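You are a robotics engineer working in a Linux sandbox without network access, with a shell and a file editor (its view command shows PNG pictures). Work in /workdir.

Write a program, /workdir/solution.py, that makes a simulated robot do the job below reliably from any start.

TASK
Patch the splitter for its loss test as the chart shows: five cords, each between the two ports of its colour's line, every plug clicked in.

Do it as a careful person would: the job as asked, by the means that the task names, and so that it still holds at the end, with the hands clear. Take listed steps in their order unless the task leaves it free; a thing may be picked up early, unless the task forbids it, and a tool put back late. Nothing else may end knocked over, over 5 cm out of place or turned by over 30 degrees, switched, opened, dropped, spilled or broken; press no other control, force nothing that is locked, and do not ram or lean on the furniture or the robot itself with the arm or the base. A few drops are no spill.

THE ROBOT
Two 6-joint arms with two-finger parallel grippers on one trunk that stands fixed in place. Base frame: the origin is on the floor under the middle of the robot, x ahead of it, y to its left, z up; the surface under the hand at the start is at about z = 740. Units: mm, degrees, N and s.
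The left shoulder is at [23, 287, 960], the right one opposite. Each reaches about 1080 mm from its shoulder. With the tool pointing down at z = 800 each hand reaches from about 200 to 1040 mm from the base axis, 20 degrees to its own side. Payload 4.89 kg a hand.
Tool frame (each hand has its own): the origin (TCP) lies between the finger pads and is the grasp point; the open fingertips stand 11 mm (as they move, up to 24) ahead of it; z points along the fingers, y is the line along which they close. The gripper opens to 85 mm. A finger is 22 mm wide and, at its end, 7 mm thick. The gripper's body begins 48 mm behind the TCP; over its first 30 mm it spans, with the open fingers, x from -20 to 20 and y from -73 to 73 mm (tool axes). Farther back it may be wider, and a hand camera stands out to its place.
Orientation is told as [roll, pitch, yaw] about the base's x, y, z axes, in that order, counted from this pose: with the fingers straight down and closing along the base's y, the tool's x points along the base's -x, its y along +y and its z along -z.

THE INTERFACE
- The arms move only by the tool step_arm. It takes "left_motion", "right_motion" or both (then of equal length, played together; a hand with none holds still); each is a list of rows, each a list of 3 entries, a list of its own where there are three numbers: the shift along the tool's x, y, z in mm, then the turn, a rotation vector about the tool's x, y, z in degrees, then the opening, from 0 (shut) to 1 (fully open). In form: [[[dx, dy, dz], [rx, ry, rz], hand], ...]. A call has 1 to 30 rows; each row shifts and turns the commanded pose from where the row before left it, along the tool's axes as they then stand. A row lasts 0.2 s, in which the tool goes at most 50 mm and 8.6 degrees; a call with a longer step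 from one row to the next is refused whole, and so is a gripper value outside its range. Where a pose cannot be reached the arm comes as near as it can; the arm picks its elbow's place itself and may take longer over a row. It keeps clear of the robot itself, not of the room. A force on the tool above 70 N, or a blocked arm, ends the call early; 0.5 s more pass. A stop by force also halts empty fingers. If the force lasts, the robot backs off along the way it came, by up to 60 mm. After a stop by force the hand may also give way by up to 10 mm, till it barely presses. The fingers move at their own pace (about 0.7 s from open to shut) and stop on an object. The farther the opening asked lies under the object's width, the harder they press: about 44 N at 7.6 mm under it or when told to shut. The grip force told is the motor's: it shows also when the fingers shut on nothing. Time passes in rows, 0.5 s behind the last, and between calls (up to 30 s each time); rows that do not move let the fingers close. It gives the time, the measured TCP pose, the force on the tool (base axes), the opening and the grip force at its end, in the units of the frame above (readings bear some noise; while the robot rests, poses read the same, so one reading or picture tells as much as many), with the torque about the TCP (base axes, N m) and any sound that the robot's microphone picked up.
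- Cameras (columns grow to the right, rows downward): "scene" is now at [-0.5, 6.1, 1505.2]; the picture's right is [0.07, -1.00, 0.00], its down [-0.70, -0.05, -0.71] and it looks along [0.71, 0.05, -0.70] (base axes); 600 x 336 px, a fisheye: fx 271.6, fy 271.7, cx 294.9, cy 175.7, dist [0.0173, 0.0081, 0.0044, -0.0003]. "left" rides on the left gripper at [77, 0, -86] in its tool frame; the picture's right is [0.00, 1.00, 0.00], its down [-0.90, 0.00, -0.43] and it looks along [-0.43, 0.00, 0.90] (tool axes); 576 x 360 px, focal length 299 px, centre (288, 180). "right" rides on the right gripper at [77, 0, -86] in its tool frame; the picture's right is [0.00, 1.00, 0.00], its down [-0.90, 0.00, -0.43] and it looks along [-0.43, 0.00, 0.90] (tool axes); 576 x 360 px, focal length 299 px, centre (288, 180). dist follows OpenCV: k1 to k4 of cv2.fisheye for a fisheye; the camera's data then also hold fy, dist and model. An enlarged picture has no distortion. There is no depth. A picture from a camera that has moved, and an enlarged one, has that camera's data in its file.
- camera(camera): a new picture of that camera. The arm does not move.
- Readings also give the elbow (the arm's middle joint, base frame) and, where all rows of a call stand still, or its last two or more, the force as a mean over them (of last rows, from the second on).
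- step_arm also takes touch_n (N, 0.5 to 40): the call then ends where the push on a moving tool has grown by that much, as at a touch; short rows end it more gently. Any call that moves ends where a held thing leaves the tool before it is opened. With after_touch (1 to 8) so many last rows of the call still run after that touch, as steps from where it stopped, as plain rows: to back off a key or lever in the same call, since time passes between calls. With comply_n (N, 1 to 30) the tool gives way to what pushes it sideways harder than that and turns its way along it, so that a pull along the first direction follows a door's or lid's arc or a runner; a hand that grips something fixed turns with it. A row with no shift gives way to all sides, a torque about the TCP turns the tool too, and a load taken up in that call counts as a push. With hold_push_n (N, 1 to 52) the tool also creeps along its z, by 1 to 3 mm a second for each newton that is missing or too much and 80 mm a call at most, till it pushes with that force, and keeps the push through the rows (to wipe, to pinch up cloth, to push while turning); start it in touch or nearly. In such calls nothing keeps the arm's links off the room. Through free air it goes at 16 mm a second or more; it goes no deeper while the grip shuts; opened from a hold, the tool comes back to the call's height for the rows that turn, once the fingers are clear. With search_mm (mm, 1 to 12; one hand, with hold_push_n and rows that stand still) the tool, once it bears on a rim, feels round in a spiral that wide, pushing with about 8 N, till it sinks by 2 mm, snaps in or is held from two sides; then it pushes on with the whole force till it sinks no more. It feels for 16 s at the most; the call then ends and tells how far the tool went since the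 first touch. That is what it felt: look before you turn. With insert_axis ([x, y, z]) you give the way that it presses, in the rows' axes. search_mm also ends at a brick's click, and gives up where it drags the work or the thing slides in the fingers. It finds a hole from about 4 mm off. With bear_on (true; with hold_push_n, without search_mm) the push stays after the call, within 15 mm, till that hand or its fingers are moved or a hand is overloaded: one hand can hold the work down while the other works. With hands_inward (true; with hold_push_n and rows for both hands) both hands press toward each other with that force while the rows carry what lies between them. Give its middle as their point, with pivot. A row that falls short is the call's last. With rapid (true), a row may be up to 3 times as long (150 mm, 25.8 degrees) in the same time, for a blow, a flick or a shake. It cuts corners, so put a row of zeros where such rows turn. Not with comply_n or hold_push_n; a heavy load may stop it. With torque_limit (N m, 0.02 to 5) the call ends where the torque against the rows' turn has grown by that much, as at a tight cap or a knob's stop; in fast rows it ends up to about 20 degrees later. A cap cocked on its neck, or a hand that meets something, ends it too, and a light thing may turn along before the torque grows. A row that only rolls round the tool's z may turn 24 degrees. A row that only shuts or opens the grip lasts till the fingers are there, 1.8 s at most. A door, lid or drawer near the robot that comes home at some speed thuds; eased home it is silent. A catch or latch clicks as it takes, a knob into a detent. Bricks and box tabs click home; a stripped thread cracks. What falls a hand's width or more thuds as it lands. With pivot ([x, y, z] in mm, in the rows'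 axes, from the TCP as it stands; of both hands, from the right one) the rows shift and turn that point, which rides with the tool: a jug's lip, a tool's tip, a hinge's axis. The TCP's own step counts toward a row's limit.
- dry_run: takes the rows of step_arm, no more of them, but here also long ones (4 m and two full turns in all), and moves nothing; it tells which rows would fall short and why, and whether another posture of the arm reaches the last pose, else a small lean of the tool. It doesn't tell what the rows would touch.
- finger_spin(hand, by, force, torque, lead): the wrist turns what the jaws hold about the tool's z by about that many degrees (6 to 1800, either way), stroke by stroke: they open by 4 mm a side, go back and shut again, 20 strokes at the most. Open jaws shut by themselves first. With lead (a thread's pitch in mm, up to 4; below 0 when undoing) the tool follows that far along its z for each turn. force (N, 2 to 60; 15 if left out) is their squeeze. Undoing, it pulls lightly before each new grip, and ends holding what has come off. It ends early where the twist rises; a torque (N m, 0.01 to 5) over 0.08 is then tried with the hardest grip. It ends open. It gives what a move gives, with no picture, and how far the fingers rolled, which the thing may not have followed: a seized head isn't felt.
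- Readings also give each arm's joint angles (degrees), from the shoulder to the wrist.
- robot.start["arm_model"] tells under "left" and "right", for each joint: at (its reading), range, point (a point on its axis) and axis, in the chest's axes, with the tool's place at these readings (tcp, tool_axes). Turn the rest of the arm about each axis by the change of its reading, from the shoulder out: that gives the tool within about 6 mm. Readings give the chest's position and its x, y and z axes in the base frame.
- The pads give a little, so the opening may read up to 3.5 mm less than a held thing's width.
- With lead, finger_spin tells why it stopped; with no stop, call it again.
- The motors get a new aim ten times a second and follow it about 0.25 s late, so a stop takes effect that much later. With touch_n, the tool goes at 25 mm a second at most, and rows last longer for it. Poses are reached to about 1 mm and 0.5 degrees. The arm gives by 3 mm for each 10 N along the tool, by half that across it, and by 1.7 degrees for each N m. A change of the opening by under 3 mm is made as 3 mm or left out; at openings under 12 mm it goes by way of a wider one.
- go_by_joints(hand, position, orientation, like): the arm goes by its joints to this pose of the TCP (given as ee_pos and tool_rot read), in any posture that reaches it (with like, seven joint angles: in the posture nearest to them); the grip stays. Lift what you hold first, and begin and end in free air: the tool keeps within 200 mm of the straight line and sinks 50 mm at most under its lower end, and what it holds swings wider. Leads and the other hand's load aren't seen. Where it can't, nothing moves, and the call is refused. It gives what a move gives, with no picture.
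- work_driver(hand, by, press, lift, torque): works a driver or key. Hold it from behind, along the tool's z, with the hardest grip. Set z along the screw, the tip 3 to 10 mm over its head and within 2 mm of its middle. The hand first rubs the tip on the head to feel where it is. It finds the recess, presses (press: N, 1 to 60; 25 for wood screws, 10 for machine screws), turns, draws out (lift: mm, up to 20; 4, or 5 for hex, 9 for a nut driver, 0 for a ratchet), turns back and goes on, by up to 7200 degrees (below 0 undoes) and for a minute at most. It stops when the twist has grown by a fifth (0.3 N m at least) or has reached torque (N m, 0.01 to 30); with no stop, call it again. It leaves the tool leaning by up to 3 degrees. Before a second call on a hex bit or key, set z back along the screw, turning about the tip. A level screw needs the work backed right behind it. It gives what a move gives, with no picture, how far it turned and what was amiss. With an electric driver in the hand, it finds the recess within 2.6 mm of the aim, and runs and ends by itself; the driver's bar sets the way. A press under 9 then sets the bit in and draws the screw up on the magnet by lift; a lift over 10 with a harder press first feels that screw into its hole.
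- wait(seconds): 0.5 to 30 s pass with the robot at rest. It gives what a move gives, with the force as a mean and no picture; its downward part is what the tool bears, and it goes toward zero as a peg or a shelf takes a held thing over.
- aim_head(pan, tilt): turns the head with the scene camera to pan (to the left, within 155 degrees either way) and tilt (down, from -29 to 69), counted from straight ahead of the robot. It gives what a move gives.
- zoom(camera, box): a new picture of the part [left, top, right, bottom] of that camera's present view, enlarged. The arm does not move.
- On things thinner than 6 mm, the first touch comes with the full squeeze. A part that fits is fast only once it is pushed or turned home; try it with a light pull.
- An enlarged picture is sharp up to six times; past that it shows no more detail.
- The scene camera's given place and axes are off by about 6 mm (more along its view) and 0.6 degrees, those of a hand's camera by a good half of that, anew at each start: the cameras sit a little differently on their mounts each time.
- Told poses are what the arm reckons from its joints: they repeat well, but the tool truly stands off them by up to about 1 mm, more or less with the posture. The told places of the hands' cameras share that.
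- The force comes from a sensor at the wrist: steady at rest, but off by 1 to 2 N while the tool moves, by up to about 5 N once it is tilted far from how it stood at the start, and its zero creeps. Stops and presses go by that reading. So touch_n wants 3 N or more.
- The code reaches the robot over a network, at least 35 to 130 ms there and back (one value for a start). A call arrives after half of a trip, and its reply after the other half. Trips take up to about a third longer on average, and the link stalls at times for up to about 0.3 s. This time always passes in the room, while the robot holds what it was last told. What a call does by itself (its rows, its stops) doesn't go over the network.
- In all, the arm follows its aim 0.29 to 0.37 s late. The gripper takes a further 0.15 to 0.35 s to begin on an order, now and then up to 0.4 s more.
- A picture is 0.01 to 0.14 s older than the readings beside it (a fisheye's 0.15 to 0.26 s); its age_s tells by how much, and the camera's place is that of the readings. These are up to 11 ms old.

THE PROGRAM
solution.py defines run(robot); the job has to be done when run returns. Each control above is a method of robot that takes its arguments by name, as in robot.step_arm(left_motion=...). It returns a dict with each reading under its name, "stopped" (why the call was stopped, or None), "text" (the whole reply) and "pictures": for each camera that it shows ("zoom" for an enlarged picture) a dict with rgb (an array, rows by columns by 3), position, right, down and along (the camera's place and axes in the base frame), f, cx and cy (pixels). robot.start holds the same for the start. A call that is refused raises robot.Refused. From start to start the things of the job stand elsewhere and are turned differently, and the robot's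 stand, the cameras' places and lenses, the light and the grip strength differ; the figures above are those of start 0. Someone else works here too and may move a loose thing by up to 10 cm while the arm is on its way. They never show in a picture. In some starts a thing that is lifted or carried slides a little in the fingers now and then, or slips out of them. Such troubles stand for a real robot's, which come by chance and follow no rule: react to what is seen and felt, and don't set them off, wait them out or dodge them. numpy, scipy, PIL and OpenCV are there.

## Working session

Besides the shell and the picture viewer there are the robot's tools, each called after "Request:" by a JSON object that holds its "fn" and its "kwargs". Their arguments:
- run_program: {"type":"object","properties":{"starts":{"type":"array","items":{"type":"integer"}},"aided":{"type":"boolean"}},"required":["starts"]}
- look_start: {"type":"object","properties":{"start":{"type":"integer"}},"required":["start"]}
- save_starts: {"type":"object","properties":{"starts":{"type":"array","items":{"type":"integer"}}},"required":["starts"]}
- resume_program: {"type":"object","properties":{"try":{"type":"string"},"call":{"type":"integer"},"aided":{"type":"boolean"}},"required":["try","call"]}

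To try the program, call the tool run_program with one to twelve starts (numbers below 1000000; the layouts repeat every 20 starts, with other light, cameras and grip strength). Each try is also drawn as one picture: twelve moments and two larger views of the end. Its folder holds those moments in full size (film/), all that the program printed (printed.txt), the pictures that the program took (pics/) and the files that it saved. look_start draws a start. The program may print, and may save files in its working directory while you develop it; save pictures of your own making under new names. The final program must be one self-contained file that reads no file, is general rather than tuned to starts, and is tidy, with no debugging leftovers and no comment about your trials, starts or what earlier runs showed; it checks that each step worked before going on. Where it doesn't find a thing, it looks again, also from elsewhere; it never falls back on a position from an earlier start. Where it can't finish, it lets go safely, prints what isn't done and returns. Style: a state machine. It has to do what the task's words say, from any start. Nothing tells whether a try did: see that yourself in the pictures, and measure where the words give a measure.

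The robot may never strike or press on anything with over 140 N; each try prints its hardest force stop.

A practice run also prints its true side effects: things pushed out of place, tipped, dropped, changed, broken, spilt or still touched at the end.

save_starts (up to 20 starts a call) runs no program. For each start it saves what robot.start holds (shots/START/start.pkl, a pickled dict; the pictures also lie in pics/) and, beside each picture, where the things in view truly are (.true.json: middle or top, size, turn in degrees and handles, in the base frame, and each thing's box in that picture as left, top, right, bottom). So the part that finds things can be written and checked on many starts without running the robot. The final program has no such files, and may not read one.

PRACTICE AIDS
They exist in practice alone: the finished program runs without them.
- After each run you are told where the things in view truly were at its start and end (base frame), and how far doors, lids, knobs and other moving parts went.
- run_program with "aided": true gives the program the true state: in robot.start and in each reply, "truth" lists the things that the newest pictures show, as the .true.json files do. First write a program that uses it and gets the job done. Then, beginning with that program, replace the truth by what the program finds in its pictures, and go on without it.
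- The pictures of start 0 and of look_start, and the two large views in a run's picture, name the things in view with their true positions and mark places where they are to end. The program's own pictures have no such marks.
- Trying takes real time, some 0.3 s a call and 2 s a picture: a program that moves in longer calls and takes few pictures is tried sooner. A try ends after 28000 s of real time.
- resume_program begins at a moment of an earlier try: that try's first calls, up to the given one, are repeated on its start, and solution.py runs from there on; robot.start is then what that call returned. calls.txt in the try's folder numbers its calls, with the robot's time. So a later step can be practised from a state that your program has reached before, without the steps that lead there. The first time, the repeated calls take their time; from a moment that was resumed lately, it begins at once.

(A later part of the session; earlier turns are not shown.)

```bash
cd /workdir && wc -l src/*.py && cat src/a_geo.py src/e_hand.py
```

```text
  148 src/a_geo.py
   90 src/b_survey.py
  117 src/c_ports.py
  325 src/d_plugs.py
  152 src/e_hand.py
  720 src/f_job.py
 1552 total
"""Patches the splitter for its loss test: five cords, each between the two ports of its chart line.

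The head reads the chart and finds ports and plugs; the hands' cameras measure them closely. One
plug after the other is taken by its body, carried to its port and pushed till it clicks. A plug
that cannot be taken or pushed in as it lies is first laid down on a free spot.
"""
import functools
import math

import cv2
import numpy as np
from scipy import ndimage
from scipy.optimize import least_squares
from scipy.spatial.transform import Rotation

UP = np.array([0.0, 0.0, 1.0])
FLAT = np.array([1.0, 1.0, 0.0])
TOOL_DOWN = np.diag([-1.0, 1.0, -1.0])
COLOURS = ("yellow", "blue", "orange", "green", "brown")
PORT_NAMES = ("LASER", "IN", "1", "2", "3", "4", "A", "B", "C", "D")
BOX_OF_PORT = (0, 1, 1, 1, 1, 1, 2, 2, 2, 2)
PORT_GROUPS = ((0,), (1, 2), (3, 4, 5), (6, 7), (8, 9))     # each fits into one close picture

# The equipment, in mm.
BENCH_Z = 740.0                 # first guess; the fingertips feel for the real one
PORT_HEIGHT = 47.8              # a port's axis over the bench
PORT_PITCH = 32.0
BENCH_HALF = 430.0              # of the stretch before the ports on which the cords can lie
PORT_JUT = 8.0                  # from a box's face to its ports' mouths
PORT_ALONG = (0.0, 0.0, 48.0, 80.0, 112.0, 144.0, 0.0, 32.0, 64.0, 96.0)    # from its box's first port
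FRAME_HALF = (5.18, 4.43)       # the grey frame round a port's mouth
BOX_HEIGHT = 108.0
CORD_RADIUS = 1.5
CORD_LENGTH = 360.0             # between the boots
# A plug's own axes: x along it, from the back of its blue body to the nose; z up as it lies.
BODY_LENGTH = 24.0
NOSE_LENGTH = 8.0
BODY_HALF = (4.7, 3.85)
NOSE_HALF = (4.2, 3.85)
TOP_FACE = (23.2, 4.17)         # length and half width of the body's flat top
BOOT_LENGTH = 24.0
BOOT_RADII = ((0.0, 3.55), (-9.0, 3.55), (-BOOT_LENGTH, 2.1))
HOME_DEPTH = 8.7                # of a clicked plug's nose behind the frame

# The gripper and the way it takes a plug, in mm.
FULL_OPENING = 85.0
STRADDLE = 15.0                 # the opening with which the fingers come down round a plug
TIP_AHEAD = 24.5                # nearly shut fingertips, ahead of the TCP
FINGER_HALF = 11.0
# Its outline at that opening: height over the fingertips, half length, half width.
GRIPPER_OUTLINE = np.array([[0.0, 11.0, 14.5], [7.0, 11.0, 14.5], [7.5, 11.0, 21.5], [35.0, 13.5, 21.5],
                            [45.0, 15.0, 38.0], [60.0, 17.0, 48.0], [90.0, 19.5, 66.0]])
GRIP_ALONG = 0.5                # the TCP's place along a plug; it leaves the nose free
SHOULDER_GRIP = -FINGER_HALF     # fingers on the boot there bear on the back of the body
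CARRY_HEIGHT = 86.0             # of the TCP over the bench: the fingertips clear plugged cords
STAND_OFF = 70.0                # from a port, where the held plug is checked
AIM_OFFSETS = ((0.0, 0.0), (0.0, 2.3), (0.0, -2.3), (2.0, 0.0), (-2.0, 0.0), (0.0, 4.6), (0.0, -4.6))

# Forces, in N.
TOUCH = 4.5
TUG = 6.0                       # the most that a carried cord may pull
PROBE_PUSH = 18.0               # enough to tell a port's rim from its mouth
HARDEST_PUSH = 52.0
ARM_STIFFNESS = 3.5             # per mm
PATIENCE = 12                   # rounds in a row that may pass without a plug going in


def turn(vector):
    """The rotation matrix of a rotation vector in degrees."""
    return Rotation.from_rotvec(vector, degrees=True).as_matrix()


def euler(roll, pitch, yaw):
    return Rotation.from_euler("xyz", [roll, pitch, yaw], degrees=True).as_matrix()


def tool_axes(yaw, pitch=0.0, roll=0.0):
    return euler(roll, pitch, yaw) @ TOOL_DOWN


def heading(yaw):
    return np.array([math.cos(math.radians(yaw)), math.sin(math.radians(yaw)), 0.0])


def bearing(vector):
    return math.degrees(math.atan2(vector[1], vector[0]))


def wrap(angle):
    return (angle + 180.0) % 360.0 - 180.0


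def norm(vector):
    return float(np.linalg.norm(vector))


def ramp(values, middle, width):
    return np.clip(0.5 + (values - middle) / width, 0.0, 1.0)


class View:
    """A picture with its pinhole camera. `mount` corrects the told place and axes."""

    def __init__(self, picture, mount=None):
        self.rgb = np.asarray(picture["rgb"]).astype(np.float32)
        self.f = float(picture["f"])
        self.centre = np.array([picture["cx"], picture["cy"]], float) - 0.5
        self.told_position = np.array(picture["position"], float)
        self.told_axes = np.array([picture["right"], picture["down"], picture["along"]], float).T
        self.correct(np.zeros(6) if mount is None else mount)

    def correct(self, mount):
        self.position = self.told_position + self.told_axes @ mount[:3]
        self.axes = self.told_axes @ turn(mount[3:])

    def local(self, points):
        return (np.asarray(points, float) - self.position) @ self.axes

    def project(self, points):
        local = self.local(points)
        return local[..., :2] / np.maximum(local[..., 2:], 1e-3) * self.f + self.centre

    def rays(self, pixels):
        flat = (np.asarray(pixels, float) - self.centre) / self.f
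        return np.concatenate([flat, np.ones_like(flat[..., :1])], -1) @ self.axes.T

    def on_plane(self, pixels, point, normal=UP):
        rays = self.rays(pixels)
        return self.position + rays * (((point - self.position) @ normal) / (rays @ normal))[..., None]

    def sample(self, image, points, outside=0.0):
        """The values of `image` where a 2-d array of points falls."""
        pixels = self.project(points).astype(np.float32)
        return cv2.remap(image, pixels[..., 0], pixels[..., 1], cv2.INTER_LINEAR,
                         borderValue=(outside,) * 4)


def blueness(rgb, white, blur=0.7):
    """Log of blue over red, counted from the colour `white`."""
    smooth = cv2.GaussianBlur(rgb, (0, 0), blur) / white * white.mean() + 6.0
    return np.log(smooth[..., 2] / smooth[..., 0])


def pale_colour(rgb):
    """The colour of the bright, plain surface that fills most of a picture."""
    pixels = rgb.reshape(-1, 3)[::5]
    light = pixels.sum(1)
    return np.median(pixels[light >= np.percentile(light, 60)], 0) + 1.0


class Setback(Exception):
    """A step did not work out; the job backs off and looks again."""


class Hand:
    """One arm with its gripper and camera. Poses are a TCP place and (yaw, pitch, roll)."""

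    def __init__(self, robot, side):
        self.robot, self.side = robot, side
        self.sign = 1.0 if side == "left" else -1.0
        self.grip = 1.0
        self.mount = np.zeros(6)
        self.white = None
        self.sightings = []
        self.ports = {}                 # port -> (mouth, yaw), as this hand measured it
        self.bench = None               # the bench's height, as this hand felt it
        self.angles = np.zeros(3)
        self.read(robot.start)
        self.posture = list(robot.start[side + "_joint angles"])
        seat = View(robot.start["pictures"][side])
        self.camera_place = (seat.position - self.place) @ self.axes
        self.camera_axes = self.axes.T @ seat.axes
        self.size, self.f = np.array(seat.rgb.shape[1::-1]), seat.f
        model = robot.start["arm_model"][side]
        base, shoulder, _, elbow, wrist, cuff, flange = np.array(model["point"])
        hinge = np.array(model["axis"][1])
        self.base = base + robot.start["chest position"]
        self.offset = abs((cuff - base) @ hinge)
        self.span = norm(np.cross(elbow - shoulder, hinge)) + norm(np.cross(wrist - elbow, hinge))
        self.cuff_length = abs((flange - cuff) @ np.array(model["axis"][5]))
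        self.tool_length = abs((np.array(model["tcp"]) - cuff) @ np.array(model["axis"][6]))

    def read(self, reply):
        self.reply = reply
        self.place = np.array(reply[self.side + "_ee_pos"], float)
        roll, pitch, yaw = reply[self.side + "_tool_rot"]
        self.angles = np.array([self.angles[0] + wrap(yaw - self.angles[0]), pitch, roll])
        self.axes = tool_axes(*self.angles)
        self.force = np.array(reply[self.side + "_force"], float)
        self.opening = float(reply[self.side + "_opening"])

    @property
    def holding(self):
        return self.grip == 0.0 and self.opening > 1.0

    @property
    def tips(self):
        """The height of the fingertips' lowest corner."""
        return self.place[2] + TIP_AHEAD * self.axes[2, 2] - FINGER_HALF * abs(self.axes[2, 0])

    def spare_reach(self, place, angles=(0.0, 0.0, 0.0)):
        """By how many mm the arm could stretch farther than this pose needs."""
        fingers = tool_axes(*angles)[:, 2]
        wrist = place - self.tool_length * fingers - self.base
        out = heading(self.azimuth(wrist + self.base))
        cuff = np.cross(fingers, np.cross(out, UP))
        cuff *= np.sign(cuff @ out) * self.cuff_length / norm(cuff)
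        return self.span - math.hypot((wrist - cuff) @ out, (wrist - cuff)[2])

    def within_reach(self, place):
        """`place`, drawn in toward the arm's base if need be."""
        inward = (self.base - place) * FLAT
        return place + inward / norm(inward) * max(10.0 - self.spare_reach(place), 0.0)

    def azimuth(self, place):
        way = (place - self.base)[:2]
        return bearing(way) + self.sign * math.degrees(math.asin(min(1.0, self.offset / norm(way))))

    def nearest_yaw(self, place, yaw):
        """The yaw closest to `yaw` that the wrist can take at this place."""
        azimuth = self.azimuth(place)
        return azimuth + float(np.clip(wrap(yaw - azimuth), -165.0, 165.0))

    def send(self, rows, **options):
        """Plays rows; returns why they were stopped, if they were."""
        for first in range(0, len(rows), 30):
            self.read(self.robot.step_arm(**{self.side + "_motion": rows[first:first + 30]}, **options))
            if self.reply["stopped"]:
                break
        return self.reply["stopped"]

    def rows_through(self, poses, stride, swing=7.0):
        place, angles, rows = self.place, self.angles, []
        for goal, goal_angles in poses:
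            goal_angles = angles if goal_angles is None else np.array(goal_angles, float)
            count = max(1, math.ceil(norm(goal - place) / stride), math.ceil(norm(goal_angles - angles) / swing))
            for step in range(count):
                axes = tool_axes(*(angles + (goal_angles - angles) * step / count))
                after = tool_axes(*(angles + (goal_angles - angles) * (step + 1) / count))
                rows.append([((goal - place) / count @ axes).tolist(),
                             Rotation.from_matrix(axes.T @ after).as_rotvec(degrees=True).tolist(), self.grip])
            place, angles = goal, goal_angles
        return rows

    def follow(self, poses, stride=45.0, **options):
        """Goes through (place, angles) poses; nothing is meant to be in the way."""
        stopped = self.send(self.rows_through(poses, stride), **options)
        if stopped or norm(self.place - poses[-1][0]) > 8.0:
            raise Setback(f"the {self.side} hand did not get to {poses[-1][0].round()}: {stopped}")

    def go(self, place, angles=None, stride=45.0, **options):
        self.follow([(place, angles)], stride, **options)

    def go_by_joints(self, place):
        """Goes to `place`, pointing down, in a posture like the one at the start."""
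        self.read(self.robot.go_by_joints(hand=self.side, position=place.tolist(), orientation=[0.0, 0.0, 0.0],
                                          like=self.posture))
        self.angles[0] = wrap(self.angles[0])

    def settle(self, place, angles):
        """Goes to a pose nearby and takes out what is left of the error."""
        for _ in range(3):
            if norm(self.place - place) < 0.5 and np.abs(self.angles - angles).max() < 0.8:
                break
            self.go(place, angles, 8.0)

    def shift(self, way, stride, **options):
        """Shifts the commanded pose, also while in touch with something."""
        return self.send(self.rows_through([(self.place + way, None)], stride), **options)

    def feel_down(self, bench):
        """Lowers the fingertips till they touch something, and returns its height."""
        self.shift((bench - 4.0 - self.tips) * UP, 2.0, touch_n=TOUCH)
        return self.tips

    def set_opening(self, width):
        self.grip = min(width / FULL_OPENING, 1.0)
        self.shift(np.zeros(3), 1.0)

    def look(self, target=None, times=1.0):
        """A picture, enlarged round the point `target` if there is one."""
        if target is None:
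            return View(self.robot.camera(camera=self.side)["pictures"][self.side], self.mount)
        axes = self.axes @ self.camera_axes
        local = (target - self.place - self.axes @ self.camera_place) @ axes - self.mount[:3]
        half = self.size / 2.0 / times
        middle = np.clip(local[:2] / local[2] * self.f + self.size / 2.0, half, self.size - half)
        box = [int(round(edge)) for edge in np.concatenate([middle - half, middle + half])]
        return View(self.robot.zoom(camera=self.side, box=box)["pictures"]["zoom"], self.mount)

    def facing(self, target, distance, angles):
        """The TCP place from which the camera looks straight at `target`."""
        axes = tool_axes(*angles)
        return target - axes @ (self.camera_place + distance * self.camera_axes[:, 2])

    def in_tool(self, plug):
        return Plug(plug.colour, (plug.place - self.place) @ self.axes, self.axes.T @ plug.axes, plug.score)

    def in_room(self, held):
        return Plug(held.colour, self.place + self.axes @ held.place, self.axes @ held.axes, held.score)
```

```bash
cd /workdir && cat src/f_job.py | head -420
```

```text
class Job:
    """The state machine. Each state is a method that returns the next state, or None at the end."""

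    def __init__(self, robot):
        self.robot = robot
        self.hands = [Hand(robot, "left"), Hand(robot, "right")]
        self.head = View(robot.start["pictures"]["scene"])
        self.head_mount = np.zeros(6)
        self.bench = BENCH_Z
        self.depth = None               # from the ports to the bench's front edge
        self.ports = None
        self.yaw = 0.0                  # the way into the ports
        self.chart = None               # colour -> its two ports
        self.done = set()               # ports with a clicked plug
        self.pressed_again = set()
        self.shots = []                 # the head's last (view, masks) of the bench
        self.loose = []
        self.tried = []                 # where plugs were gone for since the last one went in
        self.obstacles = []             # points on the plugs round the chosen one
        self.phantoms = []              # what the head took for plugs, wrongly
        self.idle_rounds = self.rounds = 0
        self.hand = self.plug = self.port = None
        self.entry = self.grip_at = 0.0     # where along the plug the fingers come down, and shut
        self.held = self.held_bias = None   # the plug's pose in the tool's frame
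        self.laid = None                # the port whose plug was just put on a free spot

    def run(self):
        state = self.survey
        while state is not None:
            try:
                state = state()
            except (Setback, self.robot.Refused) as trouble:
                print("Setback:", trouble)
                state = None if state == self.finish else self.recover
        self.report()

    def report(self):
        if self.chart is None:
            print("Not done: the ports or the chart were not found, so no cord is patched.")
        elif len(self.done) < len(PORT_NAMES):
            print("Not done:", ", ".join(f"{self.colour_of(port)} plug into {name}"
                                         for port, name in enumerate(PORT_NAMES) if port not in self.done))
        else:
            print("Done: all five cords are patched.")

    # ---- the bench

    def ahead(self, points):
        """How far points lie in front of the row of ports."""
        return (self.ports.mean(0) - points) @ heading(self.yaw)

    def aside(self, points):
        """How far points lie to the left of the middle of the row of ports."""
        return (points - self.ports.mean(0)) @ heading(self.yaw + 90.0)

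    def spot(self, ahead, aside, height=0.0):
        middle = self.above(self.ports.mean(0), height)
        return (middle - np.multiply.outer(ahead, heading(self.yaw))
                + np.multiply.outer(aside, heading(self.yaw + 90.0)))

    def above(self, point, height):
        return point * FLAT + (self.bench + height) * UP

    def colour_of(self, port):
        return next(colour for colour, pair in self.chart.items() if port in pair)

    def partner(self, port):
        return sum(self.chart[self.colour_of(port)]) - port

    def seated(self, port, hand=None):
        """The pose of a plug that is home in a port."""
        mouth, yaw = hand.ports[port] if hand else (self.ports[port], self.yaw)
        return Plug(self.colour_of(port), mouth - (BODY_LENGTH - HOME_DEPTH) * heading(yaw), euler(0.0, 0.0, yaw))

    def fixtures(self):
        """Points on the boxes, the ports and the plugs in them, which the gripper must keep off."""
        aside = np.arange(self.aside(self.ports[-1]) - 36.0, self.aside(self.ports[0]) + 56.0, 4.0)
        mouths = [self.ports + side * heading(self.yaw + 90.0) + 7.0 * UP for side in (-7.0, 0.0, 7.0)]
        return np.vstack([self.spot(-PORT_JUT, aside, 90.0), *mouths,
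                          *(plug_corners(self.seated(port)) for port in self.done)])

    def serves(self, hand, port):
        return port in hand.ports and hand.spare_reach(self.above(self.seated(port).place, CARRY_HEIGHT)) > 8.0

    def reaches(self, hand, point):
        return hand.spare_reach(self.above(point, CARRY_HEIGHT)) > 12.0

    def free_spot(self, hands, near, nearest=88.0, tether=None):
        """A bare place for a plug, close to `near`, that all these hands reach."""
        spots = self.spot(*np.mgrid[nearest:self.depth - 60:12, -360:361:12]).reshape(-1, 3)
        spots = spots[[all(self.reaches(hand, spot + 15.0 * heading(self.yaw)) for hand in hands) for spot in spots]]
        if not len(spots):
            raise Setback("there is no spot within reach")
        room = np.mgrid[-24:37:4, -24:25:3, 2:43:20].reshape(3, -1).T @ euler(0.0, 0.0, self.yaw).T
        clutter = np.fmax(*(view.sample(sum(masks[colour] for colour in COLOURS), spots[:, None] + room, np.nan)
                            for view, masks in self.shots))
        cost = 6000.0 * np.nan_to_num(clutter, nan=0.2).mean(1) + np.linalg.norm((spots - near) * FLAT, axis=1)
        if tether is not None:
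            cost += 8.0 * np.maximum(np.linalg.norm((spots - tether) * FLAT, axis=1) - 0.75 * CORD_LENGTH, 0.0)
        return spots[cost.argmin()]

    # ---- pictures

    def bench_colour(self, view, fallback=None):
        colours = view.sample(view.rgb, self.spot(*np.mgrid[5:280:4, -400:400:4]), -1e4).reshape(-1, 3)
        colours = colours[colours.min(1) >= 0.0]
        if len(colours) < 40:
            return pale_colour(view.rgb) if fallback is None else fallback
        light = colours.sum(1)
        return np.median(colours[light >= np.percentile(light, 55)], 0)

    def aim_head(self, pan, tilt):
        self.robot.aim_head(pan=pan, tilt=tilt)
        self.head = View(self.robot.camera(camera="scene")["pictures"]["scene"])

    def head_look(self, target, times):
        """An enlarged head picture round a point."""
        local = self.head.local(target)
        off_axis = math.atan2(norm(local[:2]), local[2])
        middle = self.head.centre + self.head.f * off_axis * local[:2] / (norm(local[:2]) + 1e-9)
        size = np.array(self.head.rgb.shape[1::-1])
        half = min(size[0] / 2.0 / times, size[1] / 2.0)
        middle = np.clip(middle, half, size - half)
        box = [int(round(edge)) for edge in np.concatenate([middle - half, middle + half])]
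        view = View(self.robot.zoom(camera="scene", box=box)["pictures"]["zoom"])
        view.correct((self.head_mount.reshape(2, 3) @ self.head.axes.T @ view.told_axes).ravel())
        return view

    def scan_bench(self):
        """Parks the hands and takes the head's pictures of the bench."""
        for hand in self.hands:
            self.park(hand)
        self.shots = []
        for aside in (210.0, -150.0):
            view = self.head_look(self.spot(130.0, aside), 4.2)
            white = self.bench_colour(view)
            if self.depth is None:
                light = view.sample(view.rgb[..., 1], self.spot(*np.mgrid[200:420, 0:150:3]), 0.0)
                self.depth = 200.0 + np.argmax(np.median(light, 1) < 0.65 * white[1])
            self.shots.append((view, colour_masks(view, white, 0.5)))

    def hand_shot(self, hand, target, times):
        view = hand.look(target, times)
        return view, colour_masks(view, self.bench_colour(view, hand.white))

    def find_loose(self, view, masks):
        def allowed(points):
            raised = view.on_plane(view.project(points), self.ports.mean(0))
            clear = ((self.ahead(points) > 0.0) & (self.ahead(points) < self.depth - 3.0)
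                     & (np.abs(self.aside(points)) < BENCH_HALF))
            for port, mouth in enumerate(self.ports):
                out = (mouth - raised) @ heading(self.yaw)
                beside = np.abs((mouth - raised) @ heading(self.yaw + 90.0))
                clear &= (out > 12.0) | (beside > 16.0)
                if port in self.done:
                    clear &= (out > 40.0) | (beside > 7.0)
            return clear

        return find_plugs(view, masks, self.bench, allowed)

    def wanted(self, colour):
        return sum(port not in self.done for port in self.chart[colour])

    def keep_best(self, plugs):
        """Keeps, of what was taken for plugs, as many of each colour as there must be."""
        self.loose = []
        for plug in sorted(plugs, key=lambda plug: -plug.score):
            if (sum(other.colour == plug.colour for other in self.loose) < self.wanted(plug.colour)
                    and not any(overlaps(plug, other) for other in self.loose)):
                self.loose.append(plug)

    def park(self, hand):
        """Takes a hand up and to its own side, out of the head's view of the bench."""
        rest = np.array([520.0, 480.0 * hand.sign, self.bench + 260.0])
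        if norm(hand.place - rest) > 10.0:
            clear = np.array([*hand.place[:2], max(hand.place[2], self.bench + BOX_HEIGHT + 40.0)])
            try:
                hand.follow([(clear, None), (rest, (0.0, 0.0, 0.0))])
            except Setback:
                hand.go_by_joints(rest)

    # ---- states: getting to know the bench

    def survey(self):
        """Finds the row of ports and reads the chart, with the head."""
        for hand in self.hands:
            self.park(hand)
        self.ports, self.head_mount = None, np.zeros(6)
        for pan, tilt, times in ((0, 42, 2.5), (0, 46, 3.0), (10, 44, 2.5), (-10, 44, 2.5), (0, 38, 2.0)):
            self.aim_head(pan, tilt)
            if self.ports is None:
                middle = self.head.on_plane(self.head.centre, UP * self.bench)
                self.ports = find_port_row(self.head_look(middle, times))
            if self.ports is None:
                continue
            self.yaw = bearing(self.ports[1] - self.ports[-1]) - 90.0
            for aside, zoom in ((0.0, 4.0), (130.0, 4.5), (-130.0, 4.5), (0.0, 2.8)):
                self.chart = self.chart or read_chart(self.head_look(self.spot(-250.0, aside, 170.0), zoom))
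            if self.chart:
                print("Chart:", ", ".join(f"{colour} {PORT_NAMES[first]} to {PORT_NAMES[second]}"
                                          for colour, (first, second) in self.chart.items()))
                return self.measure_ports
        raise Setback("the ports or the chart are not to be seen")

    def measure_ports(self):
        """Each hand measures the ports on its side; they then tell how the head's camera sits."""
        rough = self.ports
        for hand, boxes in zip(self.hands, ((0, 1), (2, 1))):
            if not hand.ports:
                self.sight_ports(hand, boxes)
                self.park(hand)
                self.solve_ports(hand, rough, 10.0)
        self.merge_ports()
        head = View({"rgb": self.head.rgb, "f": 1000.0, "cx": 0.0, "cy": 0.0, "position": self.head.position,
                     **dict(zip(("right", "down", "along"), self.head.axes.T))})
        seen = head.project(rough + 10.0 * UP)

        def cost(mount):
            head.correct(mount)
            shown = head.project(self.ports + 7.5 * UP + 4.0 * heading(self.yaw))
            return np.concatenate([(shown - seen).ravel(), mount / [6.0, 6.0, 12.0, 0.6, 0.6, 0.6]])

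        self.head_mount = least_squares(cost, np.zeros(6)).x
        return self.feel_bench

    def sight_ports(self, hand, boxes):
        """Takes pictures of two boxes' ports: from afar, from both sides, and as a plug meets them."""
        ports, slack = self.ports.copy(), 30.0
        hand.sightings, hand.grip = [], 1.0

        def sight(target, place, angles, times, posture_slack, needed=1):
            if hand.spare_reach(place, angles) < 8.0:
                return False
            hand.go(place, angles)
            view = hand.look(target, times)
            hand.white = self.bench_colour(view) if hand.white is None else hand.white
            pairs = name_frames(find_frames(view, hand.white, self.yaw), ports, slack)
            pairs = [(port, corners) for port, corners in pairs if BOX_OF_PORT[port] in boxes]
            if len(pairs) >= needed:
                hand.sightings.append((view, posture_slack, pairs))
            return len(pairs) >= needed

        for box in boxes:
            members = [port for port, its_box in enumerate(BOX_OF_PORT) if its_box == box]
            middle = (ports[members[0]] + ports[members[-1]]) / 2.0
            for distance, pitch, times in ((225.0, -28.0, 1.8), (200.0, -40.0, 1.4), (240.0, -15.0, 1.8)):
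                angles = (self.yaw, pitch, 0.0)
                if sight(middle, hand.facing(middle, distance, angles), angles, times, 0.5,
                         len(members) if box == boxes[0] else 3):
                    break
            else:
                raise Setback(f"the {hand.side} hand does not see the ports of a box")
            ports += (ports_of(self.bundle(hand, ports, 10.0)[1]) - ports)[members].mean(0)
            slack = 14.0
        for swing in (30.0, -30.0):
            middle, angles = ports[3 - int(hand.sign)], (self.yaw + swing, -25.0, 0.0)
            sight(middle, hand.facing(middle, 205.0, angles), angles, 2.2, 0.5)
        ports = ports_of(self.bundle(hand, ports, 10.0)[1])
        level, low = (self.yaw, 0.0, 0.0), False
        groups = [group for group in PORT_GROUPS if BOX_OF_PORT[group[0]] in boxes]
        for group in groups[::-int(hand.sign)]:
            middle = ports[list(group)].mean(0)
            place = middle - 52.0 * heading(self.yaw) + 27.0 * UP
            if not low and hand.spare_reach(place, level) >= 8.0:
                hand.go(place + 50.0 * UP - 10.0 * heading(self.yaw), level)
                low = True
            sight(middle, place, level, 2.7, 0.12)

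    def bundle(self, hand, rough, height_slack):
        firsts = [BOX_OF_PORT.index(box) for box in range(3)]
        return adjust_bundle(hand.sightings, np.c_[rough[firsts], np.full(3, self.yaw)], height_slack)

    def solve_ports(self, hand, rough, height_slack):
        mount, boxes, disagreement = self.bundle(hand, rough, height_slack)
        if disagreement > 0.8:
            raise Setback(f"the {hand.side} hand's views of the ports disagree")
        seen = {BOX_OF_PORT[port] for _, _, pairs in hand.sightings for port, _ in pairs}
        hand.mount = mount
        hand.ports = {port: (mouth, boxes[BOX_OF_PORT[port], 3])
                      for port, mouth in enumerate(ports_of(boxes)) if BOX_OF_PORT[port] in seen}

    def merge_ports(self):
        self.ports = np.array([np.mean([hand.ports[port][0] for hand in self.hands if port in hand.ports], 0)
                               for port in range(len(PORT_NAMES))])
        self.yaw = bearing(self.ports[1] - self.ports[-1]) - 90.0
        self.bench = self.ports[:, 2].mean() - PORT_HEIGHT

    def feel_bench(self):
        """Each hand feels for the bench's height, which settles that of the ports."""
        self.scan_bench()
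        for hand in self.hands:
            spot = self.free_spot([hand], self.spot(60.0, 120.0 * hand.sign), 76.0)
            hand.grip = STRADDLE / FULL_OPENING
            level = (self.yaw, 0.0, 0.0)
            hand.follow([(self.above(spot, 150.0), level), (self.above(spot, TIP_AHEAD + 14.0), level)], 30.0)
            felt = hand.feel_down(self.bench - 3.0)
            self.park(hand)
            if abs(felt - self.bench) > 3.0:
                raise Setback(f"the {hand.side} hand did not meet the bench where it should be")
            self.solve_ports(hand, self.ports * FLAT + (felt + PORT_HEIGHT) * UP, 0.3)
            hand.bench = felt
        self.merge_ports()
        return self.look

    # ---- states: one plug after the other

    def look(self):
        """Finds the loose plugs with the head."""
        if len(self.done) == len(PORT_NAMES):
            return self.verify
        self.idle_rounds, self.rounds = self.idle_rounds + 1, self.rounds + 1
        if self.idle_rounds > PATIENCE or self.rounds > 6 * PATIENCE:
            return self.finish
        self.scan_bench()
        self.keep_best(plug for shot in self.shots for plug in self.find_loose(*shot)
                       if not any(plug.colour == other.colour and overlaps(plug, other) for other in self.phantoms))
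        sure = sum(plug.score > 0.7 for plug in self.loose)
        return self.choose if sure + len(self.done) == len(PORT_NAMES) else self.search

    def search(self):
        """Looks from above, with the hands' cameras, for plugs that the head does not make out."""
        found = list(self.loose)
        for hand in self.hands:
            for aside in (300.0, 100.0):
                target = self.spot(130.0, aside * hand.sign)
                place = self.spot(110.0 + 40.0 * (self.idle_rounds % 2), aside * hand.sign, 230.0)
                hand.go(hand.within_reach(place), (self.yaw, 0.0, 0.0))
                found += self.find_loose(*self.hand_shot(hand, target, 1.3))
            self.park(hand)
        self.keep_best(found)
        return self.choose

    def assign_ports(self):
        """{port: plug} for the loose plugs, such that no cord has to cross itself."""
        ends = {}
        for colour, pair in self.chart.items():
            plugs = [plug for plug in self.loose if plug.colour == colour]
            free = [port for port in pair if port not in self.done]
            if len(plugs) == 2:
                left = plugs[0].axes[:, 1] + plugs[1].axes[:, 1] + 0.5 * heading(self.yaw + 90.0)
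                plugs.sort(key=lambda plug: -plug.place @ left)
            elif plugs:
                free.sort(key=lambda port: norm(self.ports[port] - plugs[0].place))
            ends.update(zip(free, plugs))
        return ends

    def choose(self):
        """Picks the next plug so that cords and plugged plugs get least in the way of the rest."""
        ends = self.assign_ports()
        if not ends:
            raise Setback("no loose plug is to be seen")

        def pose(port, taken):
            if port in taken or port not in ends:
                return self.seated(port)
            mate = self.partner(port)
            return towed(ends[port], self.seated(mate)) if mate in taken else ends[port]

        @functools.cache
        def hindrance(port, colour, taken):
            plug, pair = pose(port, taken), self.chart[colour]
            if port in pair:
                mate = self.partner(port)
                if mate in taken or mate not in ends:
                    return 0.0
                drag = norm(pose(mate, {port}).place - ends[mate].place)
                crossing = self.aside(self.ports[port]) - self.aside(ends[mate].place)
                return drag / 200.0 + 2.0 * ramp(crossing * np.sign(port - mate), -25.0, 40.0)
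            gap = np.linalg.norm(cord_course(*(pose(end, taken) for end in pair)) - plug.place * FLAT, axis=1).min()
            plugged = [plug_corners(self.seated(end)) for end in pair if end in taken or end in self.done]
            return (math.exp(-(gap / 18.0) ** 2) + 0.3 * math.exp(-(gap / 45.0) ** 2)
                    + 3.0 * fouls(self.above(plug.place, 1.0), plug.yaw, plugged, 5.0))

        def step_cost(port, taken):
            own = self.chart[self.colour_of(port)]
            return (sum(hindrance(port, colour, taken.intersection(own + pair)) for colour, pair in self.chart.items())
                    + rest_cost(taken | {port}))

        @functools.cache
        def rest_cost(taken):
            return min((step_cost(port, taken) for port in ends if port not in taken), default=0.0)

        options = []
        for port, plug in ends.items():
            cost = (step_cost(port, frozenset()) + 0.7 * self.tries_at(plug) + 3.0 * (plug.score < 0.7)
                    - 1.0 * (port == self.laid))
            options += [(cost + 0.2 * (not self.serves(hand, port)) - 1e-4 * hand.spare_reach(plug.place), port, hand)
                        for hand in self.hands if self.reaches(hand, plug.place)]
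        if not options:
            raise Setback("no loose plug is within reach")
        _, self.port, self.hand = min(options, key=lambda option: option[0])
        self.plug, self.laid = ends[self.port], None
        return self.inspect

    def tries_at(self, plug):
        return sum(norm(plug.place - place) < 20.0 for place in self.tried)

    def inspect(self):
        """Looks at the chosen plug from two places, and works out where the fingers can take it."""
        hand, rough = self.hand, self.plug
        tries = self.tries_at(rough)
        self.tried.append(rough.place)
        hand.grip = STRADDLE / FULL_OPENING
        place = hand.within_reach(max((self.above(rough.at(0.0, side), 170.0) for side in (80.0, -80.0)),
                                      key=hand.spare_reach))
        hand.go(place, (hand.nearest_yaw(place, rough.yaw), 0.0, 0.0))
        aslant = self.hand_shot(hand, rough.at(5.0), 2.4)
        seen = self.find_loose(*aslant)
        near = [plug for plug in seen if plug.colour == rough.colour and norm(plug.place - rough.place) < 30.0]
        if not near:
            self.phantoms.append(rough)
            raise Setback(f"the {rough.colour} plug is not where it was seen")
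        guess = min(near, key=lambda plug: norm(plug.place - rough.place) - 30.0 * plug.score)
        place = hand.within_reach(self.above(guess.at(GRIP_ALONG), BOX_HEIGHT + 30.0))
        hand.go(place, (hand.nearest_yaw(place, guess.yaw), 0.0, 0.0))
        in_line = self.hand_shot(hand, guess.at(5.0), 2.3)
        plug = self.plug = fit_plug([aslant, in_line], guess, (5.0, 5.0, 5.0, 10.0, 15.0, 10.0))
        if plug.score < 0.5:
```

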